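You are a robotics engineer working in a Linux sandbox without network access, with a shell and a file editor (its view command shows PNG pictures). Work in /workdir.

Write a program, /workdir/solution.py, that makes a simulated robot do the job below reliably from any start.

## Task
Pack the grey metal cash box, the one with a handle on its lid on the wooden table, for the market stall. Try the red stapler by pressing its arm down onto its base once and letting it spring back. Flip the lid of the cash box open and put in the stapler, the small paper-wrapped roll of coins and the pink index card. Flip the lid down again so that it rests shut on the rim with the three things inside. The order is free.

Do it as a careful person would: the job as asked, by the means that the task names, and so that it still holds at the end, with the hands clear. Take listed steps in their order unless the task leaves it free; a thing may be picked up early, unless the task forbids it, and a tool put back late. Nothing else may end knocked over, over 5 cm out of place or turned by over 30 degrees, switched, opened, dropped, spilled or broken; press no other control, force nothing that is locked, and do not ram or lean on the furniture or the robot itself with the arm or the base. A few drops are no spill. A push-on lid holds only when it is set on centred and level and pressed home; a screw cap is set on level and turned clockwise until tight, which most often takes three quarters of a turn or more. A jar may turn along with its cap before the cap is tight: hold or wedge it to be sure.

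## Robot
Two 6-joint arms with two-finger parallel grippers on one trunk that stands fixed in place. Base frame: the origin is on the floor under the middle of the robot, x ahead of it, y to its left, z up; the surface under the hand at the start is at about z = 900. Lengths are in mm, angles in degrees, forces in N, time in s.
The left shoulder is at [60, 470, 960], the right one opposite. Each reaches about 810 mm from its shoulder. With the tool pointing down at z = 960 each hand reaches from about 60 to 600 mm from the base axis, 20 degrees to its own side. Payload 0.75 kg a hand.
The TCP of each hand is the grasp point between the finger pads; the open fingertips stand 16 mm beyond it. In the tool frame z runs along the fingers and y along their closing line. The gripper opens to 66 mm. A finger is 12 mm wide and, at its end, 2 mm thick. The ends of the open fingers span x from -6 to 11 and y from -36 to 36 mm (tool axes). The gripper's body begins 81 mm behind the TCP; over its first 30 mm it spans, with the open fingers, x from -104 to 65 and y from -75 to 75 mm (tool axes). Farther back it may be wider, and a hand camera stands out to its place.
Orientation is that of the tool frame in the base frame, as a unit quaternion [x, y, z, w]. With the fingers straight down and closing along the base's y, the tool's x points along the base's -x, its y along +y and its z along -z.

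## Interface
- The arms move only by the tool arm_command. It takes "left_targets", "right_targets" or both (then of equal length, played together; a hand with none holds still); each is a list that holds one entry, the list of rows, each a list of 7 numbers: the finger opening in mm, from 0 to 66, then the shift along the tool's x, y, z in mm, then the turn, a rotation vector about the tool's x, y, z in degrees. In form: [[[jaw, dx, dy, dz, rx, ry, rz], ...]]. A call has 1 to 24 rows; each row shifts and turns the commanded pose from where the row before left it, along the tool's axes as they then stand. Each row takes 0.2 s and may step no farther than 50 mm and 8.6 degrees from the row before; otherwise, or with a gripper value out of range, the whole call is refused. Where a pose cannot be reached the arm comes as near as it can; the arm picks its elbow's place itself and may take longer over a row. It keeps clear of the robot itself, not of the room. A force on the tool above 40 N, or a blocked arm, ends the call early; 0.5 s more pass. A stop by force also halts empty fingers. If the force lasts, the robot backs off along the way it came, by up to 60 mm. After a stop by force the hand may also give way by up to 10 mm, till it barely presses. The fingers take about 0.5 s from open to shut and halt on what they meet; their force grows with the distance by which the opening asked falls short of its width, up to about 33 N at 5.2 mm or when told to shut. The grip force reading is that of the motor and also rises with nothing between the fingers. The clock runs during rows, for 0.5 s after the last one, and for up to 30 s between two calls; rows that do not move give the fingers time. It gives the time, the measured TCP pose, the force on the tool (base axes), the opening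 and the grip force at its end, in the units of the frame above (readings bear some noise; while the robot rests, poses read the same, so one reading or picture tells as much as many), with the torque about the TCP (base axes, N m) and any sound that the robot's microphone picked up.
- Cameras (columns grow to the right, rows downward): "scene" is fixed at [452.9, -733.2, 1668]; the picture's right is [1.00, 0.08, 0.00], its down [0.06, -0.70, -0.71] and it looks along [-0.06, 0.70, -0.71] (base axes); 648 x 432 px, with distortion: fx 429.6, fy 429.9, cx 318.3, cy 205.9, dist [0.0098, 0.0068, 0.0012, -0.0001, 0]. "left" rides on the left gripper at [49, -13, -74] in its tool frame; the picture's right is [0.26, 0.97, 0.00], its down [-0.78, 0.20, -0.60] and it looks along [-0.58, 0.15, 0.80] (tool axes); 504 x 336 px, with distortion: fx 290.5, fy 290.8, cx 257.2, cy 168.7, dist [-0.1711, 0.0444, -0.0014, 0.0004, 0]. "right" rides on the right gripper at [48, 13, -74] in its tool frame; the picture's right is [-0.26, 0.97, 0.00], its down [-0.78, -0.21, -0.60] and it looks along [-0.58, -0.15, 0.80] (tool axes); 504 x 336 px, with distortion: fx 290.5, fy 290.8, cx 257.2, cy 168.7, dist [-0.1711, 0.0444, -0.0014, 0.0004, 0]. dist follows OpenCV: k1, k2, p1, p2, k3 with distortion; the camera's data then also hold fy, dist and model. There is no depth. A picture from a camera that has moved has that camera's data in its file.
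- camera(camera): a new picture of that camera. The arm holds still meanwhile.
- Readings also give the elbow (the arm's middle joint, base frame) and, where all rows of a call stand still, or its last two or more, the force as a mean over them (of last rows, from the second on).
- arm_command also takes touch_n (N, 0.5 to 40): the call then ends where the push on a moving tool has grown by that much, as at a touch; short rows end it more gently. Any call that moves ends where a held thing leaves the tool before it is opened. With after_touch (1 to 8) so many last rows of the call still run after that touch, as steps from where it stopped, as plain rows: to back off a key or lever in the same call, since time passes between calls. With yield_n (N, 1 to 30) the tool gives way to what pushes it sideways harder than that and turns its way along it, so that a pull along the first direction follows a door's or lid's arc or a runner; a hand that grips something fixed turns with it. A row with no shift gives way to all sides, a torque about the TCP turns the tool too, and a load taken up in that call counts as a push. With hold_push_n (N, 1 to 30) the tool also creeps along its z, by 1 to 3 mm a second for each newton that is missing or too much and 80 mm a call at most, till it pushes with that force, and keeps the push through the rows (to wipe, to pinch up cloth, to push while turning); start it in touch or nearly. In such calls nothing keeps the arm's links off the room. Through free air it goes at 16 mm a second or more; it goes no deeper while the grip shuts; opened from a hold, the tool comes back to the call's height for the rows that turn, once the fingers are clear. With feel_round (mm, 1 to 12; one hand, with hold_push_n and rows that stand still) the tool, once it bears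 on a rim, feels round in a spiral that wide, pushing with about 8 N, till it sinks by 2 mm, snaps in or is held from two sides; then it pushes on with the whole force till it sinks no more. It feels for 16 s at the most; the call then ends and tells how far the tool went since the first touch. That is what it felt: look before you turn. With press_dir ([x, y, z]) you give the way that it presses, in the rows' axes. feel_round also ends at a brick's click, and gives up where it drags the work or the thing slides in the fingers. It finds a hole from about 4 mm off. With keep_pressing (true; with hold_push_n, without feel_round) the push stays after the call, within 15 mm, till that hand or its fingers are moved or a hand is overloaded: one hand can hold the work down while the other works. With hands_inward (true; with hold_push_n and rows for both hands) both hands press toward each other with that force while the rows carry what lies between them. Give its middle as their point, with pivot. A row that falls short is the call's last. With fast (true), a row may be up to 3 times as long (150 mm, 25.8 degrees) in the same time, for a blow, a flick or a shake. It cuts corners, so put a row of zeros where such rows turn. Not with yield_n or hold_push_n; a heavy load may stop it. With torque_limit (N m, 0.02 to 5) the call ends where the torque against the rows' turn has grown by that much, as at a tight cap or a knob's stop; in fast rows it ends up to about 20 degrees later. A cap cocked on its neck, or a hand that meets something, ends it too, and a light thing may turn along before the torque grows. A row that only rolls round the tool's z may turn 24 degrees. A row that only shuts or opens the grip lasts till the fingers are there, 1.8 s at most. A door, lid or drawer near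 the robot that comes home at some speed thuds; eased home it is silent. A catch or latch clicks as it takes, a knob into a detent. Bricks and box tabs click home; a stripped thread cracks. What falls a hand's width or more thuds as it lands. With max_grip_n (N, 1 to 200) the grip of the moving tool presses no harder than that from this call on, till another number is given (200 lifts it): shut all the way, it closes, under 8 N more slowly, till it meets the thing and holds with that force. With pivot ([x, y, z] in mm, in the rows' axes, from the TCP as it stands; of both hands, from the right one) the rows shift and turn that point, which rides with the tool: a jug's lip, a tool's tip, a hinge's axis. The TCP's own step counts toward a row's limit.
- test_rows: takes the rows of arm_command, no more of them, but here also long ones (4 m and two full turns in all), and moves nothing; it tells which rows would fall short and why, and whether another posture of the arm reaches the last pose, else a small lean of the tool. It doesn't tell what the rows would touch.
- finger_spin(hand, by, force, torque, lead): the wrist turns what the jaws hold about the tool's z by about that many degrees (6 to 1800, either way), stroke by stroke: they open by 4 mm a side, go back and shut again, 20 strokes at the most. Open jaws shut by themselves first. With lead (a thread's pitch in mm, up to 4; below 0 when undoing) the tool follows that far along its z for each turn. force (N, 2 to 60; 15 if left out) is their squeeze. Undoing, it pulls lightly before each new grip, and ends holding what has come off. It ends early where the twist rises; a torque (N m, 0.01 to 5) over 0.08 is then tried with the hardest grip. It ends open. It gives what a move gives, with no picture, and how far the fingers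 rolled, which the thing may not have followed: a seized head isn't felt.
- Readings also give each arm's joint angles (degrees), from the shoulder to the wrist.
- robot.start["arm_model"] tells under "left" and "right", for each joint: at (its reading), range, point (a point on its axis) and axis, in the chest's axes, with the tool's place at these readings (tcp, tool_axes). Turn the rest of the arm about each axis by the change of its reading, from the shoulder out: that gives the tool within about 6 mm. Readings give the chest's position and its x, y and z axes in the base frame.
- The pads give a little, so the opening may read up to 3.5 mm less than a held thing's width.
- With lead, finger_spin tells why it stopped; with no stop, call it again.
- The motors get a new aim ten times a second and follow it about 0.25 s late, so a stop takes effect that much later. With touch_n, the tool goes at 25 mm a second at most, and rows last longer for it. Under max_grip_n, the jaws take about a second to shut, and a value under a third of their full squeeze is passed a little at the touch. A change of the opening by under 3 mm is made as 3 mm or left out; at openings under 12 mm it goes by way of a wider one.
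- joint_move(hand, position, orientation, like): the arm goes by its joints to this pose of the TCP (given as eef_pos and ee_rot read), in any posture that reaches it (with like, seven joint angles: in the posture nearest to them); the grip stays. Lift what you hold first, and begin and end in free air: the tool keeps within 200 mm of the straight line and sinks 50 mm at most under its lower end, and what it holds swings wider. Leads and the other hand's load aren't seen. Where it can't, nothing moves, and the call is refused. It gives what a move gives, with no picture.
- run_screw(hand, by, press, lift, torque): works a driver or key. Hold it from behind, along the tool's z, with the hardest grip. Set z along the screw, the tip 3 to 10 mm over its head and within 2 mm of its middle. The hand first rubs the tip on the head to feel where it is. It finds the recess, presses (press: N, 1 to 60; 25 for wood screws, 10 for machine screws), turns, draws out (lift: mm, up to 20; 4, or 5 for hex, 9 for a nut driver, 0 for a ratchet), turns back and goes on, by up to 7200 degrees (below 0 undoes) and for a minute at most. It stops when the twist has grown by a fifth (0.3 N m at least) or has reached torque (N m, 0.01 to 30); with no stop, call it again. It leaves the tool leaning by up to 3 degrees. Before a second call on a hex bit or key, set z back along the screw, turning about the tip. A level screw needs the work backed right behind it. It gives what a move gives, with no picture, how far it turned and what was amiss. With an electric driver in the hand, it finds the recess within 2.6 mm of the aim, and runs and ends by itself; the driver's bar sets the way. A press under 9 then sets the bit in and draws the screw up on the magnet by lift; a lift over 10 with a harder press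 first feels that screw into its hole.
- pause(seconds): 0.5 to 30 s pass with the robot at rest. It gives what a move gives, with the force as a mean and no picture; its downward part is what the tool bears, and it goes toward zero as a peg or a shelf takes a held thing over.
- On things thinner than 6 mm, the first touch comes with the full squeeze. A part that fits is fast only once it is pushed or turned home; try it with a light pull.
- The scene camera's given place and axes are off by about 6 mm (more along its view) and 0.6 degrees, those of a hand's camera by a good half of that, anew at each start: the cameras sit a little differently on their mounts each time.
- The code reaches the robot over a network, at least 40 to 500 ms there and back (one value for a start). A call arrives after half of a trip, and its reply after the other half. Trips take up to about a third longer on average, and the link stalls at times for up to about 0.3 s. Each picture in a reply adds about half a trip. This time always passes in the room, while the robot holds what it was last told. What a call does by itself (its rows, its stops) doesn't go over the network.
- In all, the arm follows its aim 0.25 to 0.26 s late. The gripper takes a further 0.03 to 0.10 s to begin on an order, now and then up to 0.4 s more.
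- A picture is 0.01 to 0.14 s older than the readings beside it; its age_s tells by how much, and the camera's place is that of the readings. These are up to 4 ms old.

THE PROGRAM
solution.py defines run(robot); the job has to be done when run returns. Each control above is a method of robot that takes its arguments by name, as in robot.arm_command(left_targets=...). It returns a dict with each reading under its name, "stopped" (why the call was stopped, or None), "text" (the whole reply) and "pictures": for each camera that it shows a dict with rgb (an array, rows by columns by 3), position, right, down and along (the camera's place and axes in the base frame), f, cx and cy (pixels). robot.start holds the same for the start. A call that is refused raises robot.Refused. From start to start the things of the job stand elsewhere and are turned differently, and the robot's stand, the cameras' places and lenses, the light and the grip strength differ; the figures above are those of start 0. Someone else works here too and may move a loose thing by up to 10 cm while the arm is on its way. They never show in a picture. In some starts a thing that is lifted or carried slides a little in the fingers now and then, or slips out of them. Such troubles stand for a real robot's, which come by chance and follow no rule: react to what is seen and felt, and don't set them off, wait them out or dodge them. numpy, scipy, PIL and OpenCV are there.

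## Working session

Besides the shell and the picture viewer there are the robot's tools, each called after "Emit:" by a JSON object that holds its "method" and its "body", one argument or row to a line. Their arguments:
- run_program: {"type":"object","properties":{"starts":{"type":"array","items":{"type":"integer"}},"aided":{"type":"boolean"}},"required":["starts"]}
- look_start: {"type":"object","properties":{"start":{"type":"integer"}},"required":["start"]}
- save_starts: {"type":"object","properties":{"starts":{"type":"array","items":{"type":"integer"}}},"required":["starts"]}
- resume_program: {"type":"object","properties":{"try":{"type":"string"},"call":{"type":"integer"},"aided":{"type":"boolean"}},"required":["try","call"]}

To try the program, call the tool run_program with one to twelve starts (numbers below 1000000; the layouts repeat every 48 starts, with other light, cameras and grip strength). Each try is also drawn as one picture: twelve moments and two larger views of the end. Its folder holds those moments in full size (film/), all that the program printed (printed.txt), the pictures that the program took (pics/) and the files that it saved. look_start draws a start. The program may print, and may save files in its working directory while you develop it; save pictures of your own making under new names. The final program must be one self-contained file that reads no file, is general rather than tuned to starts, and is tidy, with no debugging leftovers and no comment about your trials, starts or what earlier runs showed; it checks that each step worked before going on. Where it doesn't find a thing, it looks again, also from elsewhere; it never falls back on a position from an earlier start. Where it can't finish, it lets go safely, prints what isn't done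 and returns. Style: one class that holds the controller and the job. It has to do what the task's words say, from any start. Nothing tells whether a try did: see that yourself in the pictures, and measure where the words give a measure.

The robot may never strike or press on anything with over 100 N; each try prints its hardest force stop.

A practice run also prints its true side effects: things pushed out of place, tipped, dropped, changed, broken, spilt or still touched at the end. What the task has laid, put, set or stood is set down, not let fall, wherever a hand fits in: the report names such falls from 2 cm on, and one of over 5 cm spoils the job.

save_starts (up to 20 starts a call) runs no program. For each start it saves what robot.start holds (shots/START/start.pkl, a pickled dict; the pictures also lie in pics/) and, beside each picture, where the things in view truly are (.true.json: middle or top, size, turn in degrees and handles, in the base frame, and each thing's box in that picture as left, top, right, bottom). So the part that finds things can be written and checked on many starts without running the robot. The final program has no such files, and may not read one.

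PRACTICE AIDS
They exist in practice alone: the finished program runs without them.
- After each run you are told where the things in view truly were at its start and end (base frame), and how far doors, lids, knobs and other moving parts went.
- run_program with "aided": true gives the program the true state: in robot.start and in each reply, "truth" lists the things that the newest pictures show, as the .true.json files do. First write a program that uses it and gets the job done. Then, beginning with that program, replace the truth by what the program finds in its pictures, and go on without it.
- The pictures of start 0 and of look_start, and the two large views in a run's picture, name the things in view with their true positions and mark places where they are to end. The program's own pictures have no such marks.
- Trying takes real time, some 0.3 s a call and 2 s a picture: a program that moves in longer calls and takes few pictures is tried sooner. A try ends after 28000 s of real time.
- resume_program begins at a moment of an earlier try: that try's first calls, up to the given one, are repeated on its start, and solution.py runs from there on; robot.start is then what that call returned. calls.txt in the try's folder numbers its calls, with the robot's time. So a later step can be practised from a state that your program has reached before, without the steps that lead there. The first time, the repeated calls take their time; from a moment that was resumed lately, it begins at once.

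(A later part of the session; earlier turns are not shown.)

Emit:
{"method": "run_program", "body": {
  "starts": [552,81,82,83,85,86,88,89,90,93,94,95],
  "aided": true
}}

```text
start 552: the program ran to its end; ended at 387 s after 252 calls; force stops 0; side effects: none; picture: runs/042_start552/film.png
truly, at the start (base frame, mm): stapler arm middle [433.0, 118.0, 941.0], turned to -0.0 degrees (shut 0.0, open 9.0); cash box lid middle [490.0, -80.0, 976.0], turned to -0.0 degrees (shut 0.0, open 105.0); stapler middle [434.0, 117.0, 916.0], turned 138.0 degrees; cash box middle [490.0, -78.0, 926.0], turned -3.0 degrees; coin roll middle [410.0, -239.0, 912.0], turned 27.0 degrees; index card middle [437.0, 279.0, 901.0], turned 164.0 degrees; rubber stamp middle [400.0, -330.0, 939.0], turned 90.0 degrees; postal scale tare button middle [384.0, -615.0, 919.0], slid to -0.0 (shut 0.0, open 2.0); postal scale middle [470.0, -560.0, 909.0], turned -90.0 degrees; microwave door middle [56.0, -658.0, 1001.0], turned to 0.0 degrees (shut 0.0, open 100.0); outgoing parcel middle [500.0, -800.0, 934.0], turned 90.0 degrees
truly, at the end (base frame, mm): cash box lid middle [492.0, -72.0, 976.0], turned to -0.0 degrees (shut 0.0, open 105.0); cash box middle [492.0, -70.0, 926.0], turned -2.0 degrees; coin roll middle [501.0, -99.0, 919.0], turned 46.0 degrees; index card middle [471.0, -72.0, 905.0], turned 153.0 degrees; rubber stamp middle [400.0, -330.0, 939.0], turned 90.0 degrees; postal scale tare button middle [384.0, -615.0, 919.0], slid to -0.0 (shut 0.0, open 2.0); postal scale middle [470.0, -560.0, 909.0], turned -90.0 degrees; microwave door middle [56.0, -658.0, 1001.0], turned to 0.0 degrees (shut 0.0, open 100.0)
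truly, parts that move: stapler arm turns from 0 (shut) to 9 (open) degrees: -0 at the start, -0 to 9 on the way, -0 at the end; cash box lid turns from 0 (shut) to 105 (open) degrees: -0 at the start, -0 to 105 on the way, -0 at the end; postal scale tare button slides from 0 (shut) to 2 (open) mm: -0 at the start, -0 to -0 on the way, -0 at the end; microwave door turns from 0 (shut) to 100 (open) degrees: 0 at the start, 0 to 0 on the way, 0 at the end; badge press ram slides from 0 (shut) to 75 (open) mm: -0 at the start, -0 to -0 on the way, -0 at the end; binding punch punch lever turns from 0 (shut) to 70 (open) degrees: -0 at the start, -0 to -0 on the way, -0 at the end; badge press hand lever turns from 0 (shut) to 85 (open) degrees: -0 at the start, -0 to -0 on the way, -0 at the end; safe three key slides from 0 (shut) to 2 (open) mm: -0 at the start, -0 to -0 on the way, -0 at the end
calls 253 t 386 cpu 42

start 81: the program ran to its end; ended at 352 s after 209 calls; force stops 0; side effects: none; picture: runs/042_start81/film.png
truly, at the start (base frame, mm): stapler arm middle [359.0, 7.0, 941.0], turned to -0.0 degrees (shut 0.0, open 9.0); cash box lid middle [593.0, -92.0, 976.0], turned to -0.0 degrees (shut 0.0, open 105.0); stapler middle [359.0, 6.0, 916.0], turned 83.0 degrees; cash box middle [593.0, -90.0, 926.0], turned 12.0 degrees; coin roll middle [377.0, -124.0, 912.0], turned 76.0 degrees; index card middle [369.0, 224.0, 901.0], turned -117.0 degrees; rubber stamp middle [350.0, -364.0, 939.0], turned 90.0 degrees; postal scale middle [420.0, -710.0, 909.0], turned -90.0 degrees; postal scale tare button middle [334.0, -765.0, 919.0], slid to -0.0 (shut 0.0, open 2.0)
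truly, at the end (base frame, mm): stapler arm middle [567.0, -95.0, 947.0], turned to -0.0 degrees (shut 0.0, open 9.0); cash box lid middle [592.0, -78.0, 976.0], turned to -0.0 degrees (shut 0.0, open 105.0); stapler middle [566.0, -96.0, 922.0], turned 18.0 degrees; cash box middle [592.0, -76.0, 926.0], turned 12.0 degrees; index card middle [586.0, -69.0, 905.0], turned -150.0 degrees; rubber stamp middle [350.0, -364.0, 939.0], turned 90.0 degrees; postal scale middle [420.0, -710.0, 909.0], turned -90.0 degrees; postal scale tare button middle [334.0, -765.0, 919.0], slid to -0.0 (shut 0.0, open 2.0)
truly, parts that move: stapler arm turns from 0 (shut) to 9 (open) degrees: -0 at the start, -0 to 9 on the way, -0 at the end; cash box lid turns from 0 (shut) to 105 (open) degrees: -0 at the start, -0 to 105 on the way, -0 at the end; postal scale tare button slides from 0 (shut) to 2 (open) mm: -0 at the start, -0 to -0 on the way, -0 at the end; binding punch punch lever turns from 0 (shut) to 70 (open) degrees: -0 at the start, -0 to -0 on the way, -0 at the end; badge press ram slides from 0 (shut) to 75 (open) mm: -0 at the start, -0 to -0 on the way, -0 at the end; badge press hand lever turns from 0 (shut) to 85 (open) degrees: -0 at the start, -0 to -0 on the way, -0 at the end
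Could not yet open the lid: the lid did not come up.
calls 210 t 351 cpu 40

start 82: the program ran to its end; ended at 514 s after 277 calls; force stops 0; side effects: none; picture: runs/042_start82/film.png
truly, at the start (base frame, mm): stapler arm middle [323.0, 40.0, 941.0], turned to -0.0 degrees (shut 0.0, open 9.0); cash box lid middle [523.0, -73.0, 976.0], turned to -0.0 degrees (shut 0.0, open 105.0); stapler middle [323.0, 39.0, 916.0], turned 70.0 degrees; cash box middle [523.0, -71.0, 926.0], turned -4.0 degrees; coin roll middle [321.0, -229.0, 912.0], turned -159.0 degrees; index card middle [385.0, 282.0, 901.0], turned 49.0 degrees; rubber stamp middle [350.0, -380.0, 939.0], turned 90.0 degrees; postal scale middle [420.0, -610.0, 909.0], turned -90.0 degrees; postal scale tare button middle [334.0, -665.0, 919.0], slid to -0.0 (shut 0.0, open 2.0); badge press ram middle [705.0, -310.0, 1046.0], slid to -0.0 (shut 0.0, open 75.0)
truly, at the end (base frame, mm): stapler arm middle [477.0, -50.0, 947.0], turned to -0.0 degrees (shut 0.0, open 9.0); cash box lid middle [523.0, -59.0, 976.0], turned to -0.0 degrees (shut 0.0, open 105.0); stapler middle [476.0, -51.0, 922.0], turned 46.0 degrees; cash box middle [523.0, -57.0, 926.0], turned -5.0 degrees; index card middle [533.0, -72.0, 905.0], turned -2.0 degrees; rubber stamp middle [350.0, -380.0, 939.0], turned 90.0 degrees; postal scale middle [420.0, -610.0, 909.0], turned -90.0 degrees; postal scale tare button middle [334.0, -665.0, 919.0], slid to -0.0 (shut 0.0, open 2.0); microwave door middle [6.0, -708.0, 1001.0], turned to 0.0 degrees (shut 0.0, open 100.0)
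truly, parts that move: stapler arm turns from 0 (shut) to 9 (open) degrees: -0 at the start, -0 to 9 on the way, -0 at the end; cash box lid turns from 0 (shut) to 105 (open) degrees: -0 at the start, -0 to 105 on the way, -0 at the end; postal scale tare button slides from 0 (shut) to 2 (open) mm: -0 at the start, -0 to -0 on the way, -0 at the end; badge press ram slides from 0 (shut) to 75 (open) mm: -0 at the start, -0 to -0 on the way, -0 at the end; binding punch punch lever turns from 0 (shut) to 70 (open) degrees: -0 at the start, -0 to -0 on the way, -0 at the end; badge press hand lever turns from 0 (shut) to 85 (open) degrees: -0 at the start, -0 to -0 on the way, -0 at the end; safe one key slides from 0 (shut) to 2 (open) mm: -0 at the start, -0 to -0 on the way, -0 at the end; safe two key slides from 0 (shut) to 2 (open) mm: -0 at the start, -0 to -0 on the way, -0 at the end
Could not yet put the index card in: the index card has slipped from the fingers.
Could not yet put the coin roll in: stopped in row 8 (right hand): the held thing left the tool; the commanded pose is now the measured one.
calls 278 t 513 cpu 42

start 83: the program ran to its end; ended at 404 s after 227 calls; force stops 0; side effects: none; picture: runs/042_start83/film.png
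truly, at the start (base frame, mm): stapler arm middle [439.0, -11.0, 941.0], turned to -0.0 degrees (shut 0.0, open 9.0); cash box lid middle [626.0, -191.0, 976.0], turned to -0.0 degrees (shut 0.0, open 105.0); stapler middle [438.0, -10.0, 916.0], turned -34.0 degrees; cash box middle [626.0, -189.0, 926.0], turned 1.0 degrees; coin roll middle [431.0, -183.0, 912.0], turned 49.0 degrees; index card middle [441.0, 111.0, 901.0], turned -12.0 degrees; rubber stamp middle [400.0, -424.0, 939.0], turned 90.0 degrees; postal scale middle [470.0, -760.0, 909.0], turned -90.0 degrees; postal scale tare button middle [384.0, -815.0, 919.0], slid to -0.0 (shut 0.0, open 2.0)
truly, at the end (base frame, mm): stapler arm middle [589.0, -191.0, 947.0], turned to -0.0 degrees (shut 0.0, open 9.0); cash box lid middle [625.0, -176.0, 976.0], turned to -0.0 degrees (shut 0.0, open 105.0); stapler middle [590.0, -189.0, 922.0], turned -161.0 degrees; cash box middle [625.0, -174.0, 926.0], turned -1.0 degrees; index card middle [614.0, -148.0, 905.0], turned 4.0 degrees; rubber stamp middle [400.0, -424.0, 939.0], turned 90.0 degrees; postal scale middle [470.0, -760.0, 909.0], turned -90.0 degrees; postal scale tare button middle [384.0, -815.0, 919.0], slid to -0.0 (shut 0.0, open 2.0)
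truly, parts that move: stapler arm turns from 0 (shut) to 9 (open) degrees: -0 at the start, -0 to 9 on the way, -0 at the end; cash box lid turns from 0 (shut) to 105 (open) degrees: -0 at the start, -0 to 105 on the way, -0 at the end; postal scale tare button slides from 0 (shut) to 2 (open) mm: -0 at the start, -0 to -0 on the way, -0 at the end; badge press ram slides from 0 (shut) to 75 (open) mm: -0 at the start, -0 to -0 on the way, -0 at the end; badge press hand lever turns from 0 (shut) to 85 (open) degrees: -0 at the start, -0 to -0 on the way, -0 at the end; binding punch punch lever turns from 0 (shut) to 70 (open) degrees: -0 at the start, -0 to -0 on the way, -0 at the end; safe two key slides from 0 (shut) to 2 (open) mm: -0 at the start, -0 to -0 on the way, -0 at the end; safe one key slides from 0 (shut) to 2 (open) mm: -0 at the start, -0 to -0 on the way, -0 at the end
calls 228 t 403 cpu 37

start 85: the program ran to its end; ended at 551 s after 301 calls; force stops 0; side effects: none; picture: runs/042_start85/film.png
truly, at the start (base frame, mm): stapler arm middle [350.0, 46.0, 941.0], turned to -0.0 degrees (shut 0.0, open 9.0); cash box lid middle [547.0, -130.0, 976.0], turned to -0.0 degrees (shut 0.0, open 105.0); stapler middle [350.0, 45.0, 916.0], turned 109.0 degrees; cash box middle [545.0, -130.0, 926.0], turned 91.0 degrees; coin roll middle [327.0, -241.0, 912.0], turned 23.0 degrees; index card middle [337.0, 275.0, 901.0], turned 59.0 degrees; rubber stamp middle [350.0, -380.0, 939.0], turned 90.0 degrees; postal scale middle [420.0, -610.0, 909.0], turned -90.0 degrees; postal scale tare button middle [334.0, -665.0, 919.0], slid to -0.0 (shut 0.0, open 2.0); microwave door middle [6.0, -708.0, 1001.0], turned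 to 0.0 degrees (shut 0.0, open 100.0); badge press ram middle [705.0, -310.0, 1046.0], slid to -0.0 (shut 0.0, open 75.0)
truly, at the end (base frame, mm): cash box lid middle [543.0, -126.0, 976.0], turned to -0.0 degrees (shut 0.0, open 105.0); cash box middle [540.0, -126.0, 926.0], turned 92.0 degrees; index card middle [538.0, -133.0, 905.0], turned 102.0 degrees; rubber stamp middle [350.0, -380.0, 939.0], turned 90.0 degrees; postal scale tare button middle [334.0, -665.0, 919.0], slid to -0.0 (shut 0.0, open 2.0); postal scale middle [420.0, -610.0, 909.0], turned -90.0 degrees; microwave door middle [6.0, -708.0, 1001.0], turned to 0.0 degrees (shut 0.0, open 100.0)
truly, parts that move: stapler arm turns from 0 (shut) to 9 (open) degrees: -0 at the start, -0 to 9 on the way, -0 at the end; cash box lid turns from 0 (shut) to 105 (open) degrees: -0 at the start, -0 to 105 on the way, -0 at the end; postal scale tare button slides from 0 (shut) to 2 (open) mm: -0 at the start, -0 to -0 on the way, -0 at the end; microwave door turns from 0 (shut) to 100 (open) degrees: 0 at the start, 0 to 0 on the way, 0 at the end; badge press ram slides from 0 (shut) to 75 (open) mm: -0 at the start, -0 to -0 on the way, -0 at the end; badge press hand lever turns from 0 (shut) to 85 (open) degrees: -0 at the start, -0 to -0 on the way, -0 at the end; safe three key slides from 0 (shut) to 2 (open) mm: -0 at the start, -0 to -0 on the way, -0 at the end; safe two key slides from 0 (shut) to 2 (open) mm: -0 at the start, -0 to -0 on the way, -0 at the end
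calls 302 t 551 cpu 45

start 86: the program ran to its end; ended at 490 s after 262 calls; force stops 0; side effects: none; picture: runs/042_start86/film.png
truly, at the start (base frame, mm): stapler arm middle [365.0, 107.0, 941.0], turned to -0.0 degrees (shut 0.0, open 9.0); cash box lid middle [560.0, -113.0, 976.0], turned to -0.0 degrees (shut 0.0, open 105.0); stapler middle [364.0, 107.0, 916.0], turned -15.0 degrees; cash box middle [561.0, -111.0, 926.0], turned -16.0 degrees; coin roll middle [324.0, -178.0, 912.0], turned 6.0 degrees; index card middle [376.0, 238.0, 901.0], turned 133.0 degrees; rubber stamp middle [350.0, -386.0, 939.0], turned 90.0 degrees; postal scale middle [420.0, -710.0, 909.0], turned -90.0 degrees; postal scale tare button middle [334.0, -765.0, 919.0], slid to -0.0 (shut 0.0, open 2.0); badge press ram middle [705.0, -316.0, 1046.0], slid to -0.0 (shut 0.0, open 75.0)
truly, at the end (base frame, mm): stapler arm middle [525.0, -78.0, 947.0], turned to -0.0 degrees (shut 0.0, open 9.0); cash box lid middle [568.0, -93.0, 976.0], turned to -0.0 degrees (shut 0.0, open 105.0); stapler middle [524.0, -79.0, 922.0], turned 31.0 degrees; cash box middle [568.0, -90.0, 926.0], turned -16.0 degrees; index card middle [588.0, -86.0, 905.0], turned 138.0 degrees; rubber stamp middle [350.0, -386.0, 939.0], turned 90.0 degrees; postal scale middle [420.0, -710.0, 909.0], turned -90.0 degrees; postal scale tare button middle [334.0, -765.0, 919.0], slid to -0.0 (shut 0.0, open 2.0); badge press ram middle [705.0, -316.0, 1046.0], slid to -0.0 (shut 0.0, open 75.0)
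truly, parts that move: stapler arm turns from 0 (shut) to 9 (open) degrees: -0 at the start, -0 to 9 on the way, -0 at the end; cash box lid turns from 0 (shut) to 105 (open) degrees: -0 at the start, -0 to 105 on the way, -0 at the end; postal scale tare button slides from 0 (shut) to 2 (open) mm: -0 at the start, -0 to -0 on the way, -0 at the end; badge press ram slides from 0 (shut) to 75 (open) mm: -0 at the start, -0 to -0 on the way, -0 at the end; binding punch punch lever turns from 0 (shut) to 70 (open) degrees: -0 at the start, -0 to -0 on the way, -0 at the end; safe one key slides from 0 (shut) to 2 (open) mm: -0 at the start, -0 to -0 on the way, -0 at the end; safe two key slides from 0 (shut) to 2 (open) mm: -0 at the start, -0 to -0 on the way, -0 at the end; safe three key slides from 0 (shut) to 2 (open) mm: -0 at the start, -0 to -0 on the way, -0 at the end
Could not yet open the lid: the lid did not come up.
Could not yet put the coin roll in: the coin roll does not show where it was.
Could not yet put the coin roll in: the coin roll has been moved.
calls 263 t 490 cpu 50

start 88: the program ran to its end; ended at 425 s after 227 calls; force stops 0; side effects: none; picture: runs/042_start88/film.png
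truly, at the start (base frame, mm): stapler arm middle [374.0, 110.0, 941.0], turned to -0.0 degrees (shut 0.0, open 9.0); cash box lid middle [503.0, -60.0, 976.0], turned to -0.0 degrees (shut 0.0, open 105.0); stapler middle [374.0, 111.0, 916.0], turned -87.0 degrees; cash box middle [505.0, -60.0, 926.0], turned -90.0 degrees; coin roll middle [358.0, -24.0, 912.0], turned 2.0 degrees; index card middle [416.0, 378.0, 901.0], turned 125.0 degrees; postal scale middle [420.0, -610.0, 909.0], turned -90.0 degrees; rubber stamp middle [350.0, -270.0, 939.0], turned 90.0 degrees; postal scale tare button middle [334.0, -665.0, 919.0], slid to -0.0 (shut 0.0, open 2.0)
truly, at the end (base frame, mm): stapler arm middle [535.0, -78.0, 947.0], turned to -0.0 degrees (shut 0.0, open 9.0); cash box lid middle [518.0, -59.0, 976.0], turned to -0.0 degrees (shut 0.0, open 105.0); stapler middle [535.0, -77.0, 922.0], turned -112.0 degrees; cash box middle [521.0, -59.0, 926.0], turned -90.0 degrees; coin roll middle [528.0, 9.0, 918.0], turned 23.0 degrees; index card middle [528.0, -30.0, 905.0], turned 64.0 degrees; postal scale tare button middle [334.0, -665.0, 919.0], slid to -0.0 (shut 0.0, open 2.0); postal scale middle [420.0, -610.0, 909.0], turned -90.0 degrees; rubber stamp middle [350.0, -270.0, 939.0], turned 90.0 degrees; microwave door middle [6.0, -708.0, 1001.0], turned to 0.0 degrees (shut 0.0, open 100.0)
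truly, parts that move: stapler arm turns from 0 (shut) to 9 (open) degrees: -0 at the start, -0 to 9 on the way, -0 at the end; cash box lid turns from 0 (shut) to 105 (open) degrees: -0 at the start, -0 to 105 on the way, -0 at the end; postal scale tare button slides from 0 (shut) to 2 (open) mm: -0 at the start, -0 to -0 on the way, -0 at the end; binding punch punch lever turns from 0 (shut) to 70 (open) degrees: -0 at the start, -0 to -0 on the way, -0 at the end; badge press ram slides from 0 (shut) to 75 (open) mm: -0 at the start, -0 to -0 on the way, -0 at the end; badge press hand lever turns from 0 (shut) to 85 (open) degrees: -0 at the start, -0 to -0 on the way, -0 at the end; safe one key slides from 0 (shut) to 2 (open) mm: -0 at the start, -0 to -0 on the way, -0 at the end; safe two key slides from 0 (shut) to 2 (open) mm: -0 at the start, -0 to -0 on the way, -0 at the end
Could not yet put the coin roll in: stopped in row 7 (right hand): the held thing left the tool; the commanded pose is now the measured one.
calls 228 t 424 cpu 39

start 89: the program ran to its end; ended at 551 s after 335 calls; force stops 0; side effects: none; picture: runs/042_start89/film.png
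truly, at the start (base frame, mm): stapler arm middle [397.0, 196.0, 941.0], turned to -0.0 degrees (shut 0.0, open 9.0); cash box lid middle [529.0, -86.0, 976.0], turned to -0.0 degrees (shut 0.0, open 105.0); stapler middle [396.0, 196.0, 916.0], turned -7.0 degrees; cash box middle [527.0, -86.0, 926.0], turned 92.0 degrees; coin roll middle [334.0, -13.0, 912.0], turned 47.0 degrees; index card middle [356.0, 324.0, 901.0], turned -121.0 degrees; rubber stamp middle [350.0, -272.0, 939.0], turned 90.0 degrees; postal scale middle [420.0, -610.0, 909.0], turned -90.0 degrees; postal scale tare button middle [334.0, -665.0, 919.0], slid to -0.0 (shut 0.0, open 2.0); microwave door middle [6.0, -708.0, 1001.0], turned to 0.0 degrees (shut 0.0, open 100.0)
truly, at the end (base frame, mm): cash box lid middle [523.0, -81.0, 976.0], turned to -0.0 degrees (shut 0.0, open 105.0); cash box middle [520.0, -82.0, 926.0], turned 93.0 degrees; index card middle [533.0, -67.0, 905.0], turned -62.0 degrees; postal scale middle [420.0, -610.0, 909.0], turned -90.0 degrees; rubber stamp middle [350.0, -272.0, 939.0], turned 90.0 degrees; postal scale tare button middle [334.0, -665.0, 919.0], slid to -0.0 (shut 0.0, open 2.0); microwave door middle [6.0, -708.0, 1001.0], turned to 0.0 degrees (shut 0.0, open 100.0)
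truly, parts that move: stapler arm turns from 0 (shut) to 9 (open) degrees: -0 at the start, -0 to 9 on the way, -0 at the end; cash box lid turns from 0 (shut) to 105 (open) degrees: -0 at the start, -0 to 105 on the way, -0 at the end; postal scale tare button slides from 0 (shut) to 2 (open) mm: -0 at the start, -0 to -0 on the way, -0 at the end; microwave door turns from 0 (shut) to 100 (open) degrees: 0 at the start, 0 to 0 on the way, 0 at the end; badge press ram slides from 0 (shut) to 75 (open) mm: -0 at the start, -0 to -0 on the way, -0 at the end; badge press hand lever turns from 0 (shut) to 85 (open) degrees: -0 at the start, -0 to -0 on the way, -0 at the end; binding punch punch lever turns from 0 (shut) to 70 (open) degrees: -0 at the start, -0 to -0 on the way, -0 at the end; safe three key slides from 0 (shut) to 2 (open) mm: -0 at the start, -0 to -0 on the way, -0 at the end
calls 336 t 550 cpu 53

start 90: the program ran to its end; ended at 485 s after 290 calls; force stops 1, the hardest at 44 N; side effects: none; picture: runs/042_start90/film.png
truly, at the start (base frame, mm): stapler arm middle [359.0, 213.0, 941.0], turned to -0.0 degrees (shut 0.0, open 9.0); cash box lid middle [471.0, 22.0, 976.0], turned to -0.0 degrees (shut 0.0, open 105.0); stapler middle [358.0, 213.0, 916.0], turned -14.0 degrees; cash box middle [471.0, 20.0, 926.0], turned 175.0 degrees; coin roll middle [388.0, -133.0, 912.0], turned 147.0 degrees; index card middle [411.0, 386.0, 901.0], turned -19.0 degrees; rubber stamp middle [350.0, -280.0, 939.0], turned 90.0 degrees; postal scale middle [420.0, -610.0, 909.0], turned -90.0 degrees; postal scale tare button middle [334.0, -665.0, 919.0], slid to -0.0 (shut 0.0, open 2.0)
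truly, at the end (base frame, mm): cash box lid middle [470.0, 4.0, 976.0], turned to -0.0 degrees (shut 0.0, open 105.0); cash box middle [470.0, 2.0, 926.0], turned 177.0 degrees; rubber stamp middle [350.0, -280.0, 939.0], turned 90.0 degrees; postal scale middle [420.0, -610.0, 909.0], turned -90.0 degrees; postal scale tare button middle [334.0, -665.0, 919.0], slid to -0.0 (shut 0.0, open 2.0); microwave door middle [6.0, -708.0, 1001.0], turned to 0.0 degrees (shut 0.0, open 100.0)
truly, parts that move: stapler arm turns from 0 (shut) to 9 (open) degrees: -0 at the start, -0 to 9 on the way, -0 at the end; cash box lid turns from 0 (shut) to 105 (open) degrees: -0 at the start, -0 to 105 on the way, -0 at the end; postal scale tare button slides from 0 (shut) to 2 (open) mm: -0 at the start, -0 to -0 on the way, -0 at the end; badge press ram slides from 0 (shut) to 75 (open) mm: -0 at the start, -0 to -0 on the way, -0 at the end; badge press hand lever turns from 0 (shut) to 85 (open) degrees: -0 at the start, -0 to -0 on the way, -0 at the end; safe one key slides from 0 (shut) to 2 (open) mm: -0 at the start, -0 to -0 on the way, -0 at the end; safe two key slides from 0 (shut) to 2 (open) mm: -0 at the start, -0 to -0 on the way, -0 at the end; safe three key slides from 0 (shut) to 2 (open) mm: -0 at the start, -0 to -0 on the way, -0 at the end
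calls 291 t 485 cpu 53

start 93: the program ran to its end; ended at 466 s after 279 calls; force stops 1, the hardest at 40 N; side effects: none; picture: runs/042_start93/film.png
truly, at the start (base frame, mm): stapler arm middle [362.0, 40.0, 941.0], turned to -0.0 degrees (shut 0.0, open 9.0); cash box lid middle [616.0, -113.0, 976.0], turned to -0.0 degrees (shut 0.0, open 105.0); stapler middle [363.0, 39.0, 916.0], turned 135.0 degrees; cash box middle [615.0, -111.0, 926.0], turned 18.0 degrees; coin roll middle [332.0, -297.0, 912.0], turned -140.0 degrees; index card middle [407.0, 243.0, 901.0], turned 20.0 degrees; rubber stamp middle [350.0, -377.0, 939.0], turned 90.0 degrees; postal scale middle [420.0, -710.0, 909.0], turned -90.0 degrees; postal scale tare button middle [334.0, -765.0, 919.0], slid to -0.0 (shut 0.0, open 2.0); badge press ram middle [705.0, -307.0, 1046.0], slid to -0.0 (shut 0.0, open 75.0)
truly, at the end (base frame, mm): stapler arm middle [598.0, -130.0, 947.0], turned to -0.0 degrees (shut 0.0, open 9.0); cash box lid middle [615.0, -107.0, 976.0], turned to -0.0 degrees (shut 0.0, open 105.0); stapler middle [597.0, -130.0, 922.0], turned 15.0 degrees; cash box middle [614.0, -105.0, 926.0], turned 18.0 degrees; index card middle [586.0, -110.0, 905.0], turned 6.0 degrees; rubber stamp middle [350.0, -377.0, 939.0], turned 90.0 degrees; postal scale middle [420.0, -710.0, 909.0], turned -90.0 degrees; postal scale tare button middle [334.0, -765.0, 919.0], slid to -0.0 (shut 0.0, open 2.0)
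truly, parts that move: stapler arm turns from 0 (shut) to 9 (open) degrees: -0 at the start, -0 to 9 on the way, -0 at the end; cash box lid turns from 0 (shut) to 105 (open) degrees: -0 at the start, -0 to 105 on the way, -0 at the end; postal scale tare button slides from 0 (shut) to 2 (open) mm: -0 at the start, -0 to -0 on the way, -0 at the end; badge press ram slides from 0 (shut) to 75 (open) mm: -0 at the start, -0 to -0 on the way, 0 at the end; binding punch punch lever turns from 0 (shut) to 70 (open) degrees: -0 at the start, -0 to -0 on the way, -0 at the end; badge press hand lever turns from 0 (shut) to 85 (open) degrees: -0 at the start, -0 to -0 on the way, -0 at the end; safe three key slides from 0 (shut) to 2 (open) mm: -0 at the start, -0 to -0 on the way, -0 at the end; safe two key slides from 0 (shut) to 2 (open) mm: -0 at the start, -0 to -0 on the way, -0 at the end
Could not yet open the lid: stopped in row 4 (right hand): the force on the tool passed its limit at 40 N (the readings are from after the stop); the commanded pose is now the measured one.
Could not yet put the coin roll in: stopped in row 8 (right hand): the held thing left the tool; the commanded pose is now the measured one.
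calls 280 t 465 cpu 48

start 94: the program ran to its end; ended at 483 s after 262 calls; force stops 0; side effects: none; picture: runs/042_start94/film.png
truly, at the start (base frame, mm): stapler arm middle [421.0, 172.0, 941.0], turned to -0.0 degrees (shut 0.0, open 9.0); cash box lid middle [559.0, -2.0, 976.0], turned to -0.0 degrees (shut 0.0, open 105.0); stapler middle [420.0, 172.0, 916.0], turned 0.0 degrees; cash box middle [560.0, -4.0, 926.0], turned -157.0 degrees; coin roll middle [370.0, -171.0, 912.0], turned -71.0 degrees; index card middle [418.0, 277.0, 901.0], turned -127.0 degrees; rubber stamp middle [350.0, -278.0, 939.0], turned 90.0 degrees; postal scale middle [420.0, -610.0, 909.0], turned -90.0 degrees; postal scale tare button middle [334.0, -665.0, 919.0], slid to -0.0 (shut 0.0, open 2.0); microwave door middle [6.0, -708.0, 1001.0], turned to 0.0 degrees (shut 0.0, open 100.0)
truly, at the end (base frame, mm): stapler arm middle [597.0, 12.0, 947.0], turned to -0.0 degrees (shut 0.0, open 9.0); cash box lid middle [556.0, -6.0, 976.0], turned to -0.0 degrees (shut 0.0, open 105.0); stapler middle [597.0, 14.0, 922.0], turned -111.0 degrees; cash box middle [557.0, -8.0, 926.0], turned -158.0 degrees; coin roll middle [506.0, -6.0, 916.0], turned -65.0 degrees; index card middle [605.0, -1.0, 905.0], turned 113.0 degrees; rubber stamp middle [350.0, -278.0, 939.0], turned 90.0 degrees; postal scale middle [420.0, -610.0, 909.0], turned -90.0 degrees; postal scale tare button middle [334.0, -665.0, 919.0], slid to -0.0 (shut 0.0, open 2.0); microwave door middle [6.0, -708.0, 1001.0], turned to 0.0 degrees (shut 0.0, open 100.0)
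truly, parts that move: stapler arm turns from 0 (shut) to 9 (open) degrees: -0 at the start, -0 to 9 on the way, -0 at the end; cash box lid turns from 0 (shut) to 105 (open) degrees: -0 at the start, -0 to 105 on the way, -0 at the end; postal scale tare button slides from 0 (shut) to 2 (open) mm: -0 at the start, -0 to -0 on the way, -0 at the end; microwave door turns from 0 (shut) to 100 (open) degrees: 0 at the start, 0 to 0 on the way, 0 at the end; badge press ram slides from 0 (shut) to 75 (open) mm: -0 at the start, -0 to -0 on the way, -0 at the end; badge press hand lever turns from 0 (shut) to 85 (open) degrees: -0 at the start, -0 to -0 on the way, -0 at the end; binding punch punch lever turns from 0 (shut) to 70 (open) degrees: -0 at the start, -0 to -0 on the way, -0 at the end
calls 263 t 482 cpu 38

start 95: the program ran to its end; ended at 423 s after 245 calls; force stops 0; side effects: none; picture: runs/042_start95/film.png
truly, at the start (base frame, mm): stapler arm middle [330.0, -48.0, 941.0], turned to -0.0 degrees (shut 0.0, open 9.0); cash box lid middle [602.0, -209.0, 976.0], turned to -0.0 degrees (shut 0.0, open 105.0); stapler middle [330.0, -49.0, 916.0], turned 79.0 degrees; cash box middle [602.0, -211.0, 926.0], turned 174.0 degrees; coin roll middle [372.0, -366.0, 912.0], turned -36.0 degrees; index card middle [356.0, 181.0, 901.0], turned 149.0 degrees; rubber stamp middle [350.0, -480.0, 939.0], turned 90.0 degrees
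truly, at the end (base frame, mm): stapler arm middle [539.0, -185.0, 947.0], turned to -0.0 degrees (shut 0.0, open 9.0); cash box lid middle [577.0, -214.0, 976.0], turned to -0.0 degrees (shut 0.0, open 105.0); stapler middle [537.0, -184.0, 922.0], turned -19.0 degrees; cash box middle [577.0, -217.0, 927.0], turned 174.0 degrees; index card middle [534.0, -223.0, 905.0], turned 12.0 degrees; rubber stamp middle [350.0, -480.0, 939.0], turned 90.0 degrees
truly, parts that move: stapler arm turns from 0 (shut) to 9 (open) degrees: -0 at the start, -0 to 9 on the way, -0 at the end; cash box lid turns from 0 (shut) to 105 (open) degrees: -0 at the start, -0 to 105 on the way, -0 at the end; badge press ram slides from 0 (shut) to 75 (open) mm: -0 at the start, -0 to -0 on the way, -0 at the end; badge press hand lever turns from 0 (shut) to 85 (open) degrees: -0 at the start, -0 to -0 on the way, -0 at the end; binding punch punch lever turns from 0 (shut) to 70 (open) degrees: -0 at the start, -0 to -0 on the way, -0 at the end; safe two key slides from 0 (shut) to 2 (open) mm: -0 at the start, -0 to -0 on the way, -0 at the end; safe three key slides from 0 (shut) to 2 (open) mm: -0 at the start, -0 to -0 on the way, -0 at the end; postal scale tare button slides from 0 (shut) to 2 (open) mm: -0 at the start, -0 to -0 on the way, -0 at the end
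Could not yet try the stapler: the stapler has been moved.
calls 246 t 423 cpu 34
```

```bash
cd /workdir; ls; ls parts tools; wc -l parts/*; cd tools; OMP_NUM_THREADS=1 python3 judge.py 042
```

```text
__pycache__
exp
parts
parts_v6
pics
runs
shots
solution.py
src
start0
tools
view
parts:
a_base.py
b_class.py
c_shapes.py
d_kin.py
e_vision.py
f_motion.py
g_room.py
h_look.py
i_things.py
j_card.py
k_lid.py
l_job.py

tools:
allchain.sh
an1.py
an2.py
an3.py
an4.py
an5.py
an6.py
an7.py
an8.py
b_box.py
b_box2.py
b_lid.py
b_thing.py
build.py
calls.py
camlib.py
chain.py
col.py
crop.py
cwhy.py
devlog.py
e1.py
e2.py
e3.py
e4.py
e5.py
e6.py
efit.py
fake.py
gfit.py
gfit2.py
judge.py
mm.py
mont.py
plib.py
plot.py
replay.py
rv.py
short.sh
sub.py
summ.py
surv.py
t_022.py
t_22.py
t_56.py
t_cons.py
t_cons2.py
t_d.py
t_dir.py
t_edge.py
t_edge2.py
t_finger.py
t_finger2.py
t_fl.py
t_fl2.py
t_flick.py
t_front.py
t_front2.py
t_g.py
t_g2.py
t_grip.py
t_handle.py
t_hook.py
t_jump.py
t_jump2.py
t_k.py
t_lid.py
t_maps.py
t_miss.py
t_or.py
t_person.py
t_piv.py
t_pri.py
t_pull.py
t_put.py
t_ref.py
t_scene.py
t_st.py
t_sur.py
t_sur2.py
t_text.py
t_top.py
t_trav.py
tr.sh
truth.py
vis.py
   188 parts/a_base.py
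    28 parts/b_class.py
    77 parts/c_shapes.py
    55 parts/d_kin.py
   349 parts/e_vision.py
   167 parts/f_motion.py
   140 parts/g_room.py
   280 parts/h_look.py
   234 parts/i_things.py
   117 parts/j_card.py
   237 parts/k_lid.py
    91 parts/l_job.py
  1963 total
 81 press [9.0] lid -0.0 box [-1 14  0] stamp 0 inde[ 4 -8  5  0] coin[ 64 -27  19   1] stap[29 14 22  0] 
 82 press [9.0] lid -0.0 box [ 0 14 -1] stamp 0 inde[-11  14   5   0] coin[-6 19 18 62] stap[47 -1 22  0] stop@185(take:left the) 
 83 press [9.0] lid -0.0 box [-1 15 -2] stamp 0 inde[ 11 -25   5   0] coin[ 63 -31  19   0] stap[34 15 22  3] 
 85 press [9.0] lid -0.0 box [-5  4  1] stamp 0 inde[ 6 -2  5  0] coin[ 68 -17  19   0] stap[29 21 22  0] 
 86 press [9.0] lid -0.0 box [ 7 21  0] stamp 0 inde[-18  -9   5   0] coin[-48  -8  19   0] stap[45  1 22  0] 
 88 press [9.0] lid -0.0 box [16  1  0] stamp 0 inde[29 -7  5  0] coin[68 -7 18 62] stap[-18 -14  22   0] stop@131(take:left the) 
 89 press [9.0] lid -0.0 box [-7  4  1] stamp 0 inde[-14  13   5   0] coin[ 67 -17  16   0] stap[26 20 22  0] 
 90 press [9.0] lid -0.0 box [ -1 -18   2] stamp 0 inde[-29 -19   5   0] coin[-38   3  19   0] stap[32 -3 22  0] stop@29(try_stapler:44 N) 
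 93 press [9.0] lid -0.0 box [-1  6  0] stamp 0 inde[28 -3  5  0] coin[ 39 -33  18 118] stap[23 18 22  0] stop@78(put:40 N) stop@185(take:left the) 
 94 press [9.0] lid -0.0 box [-3 -4 -1] stamp 0 inde[ 47 -11   5   0] coin[-46  20  16   0] stap[45  5 22  0] 
 95 press [9.0] lid -0.0 box [-25  -6   0] stamp 0 inde[-42 -10   5   0] coin[-60 -24  19   0] stap[-43  28  22   0] 
552 press [9.0] lid -0.0 box [2 8 1] stamp 0 inde[20  2  5  0] coin[-10  28  19   0] stap[36  1 22  0] 
```

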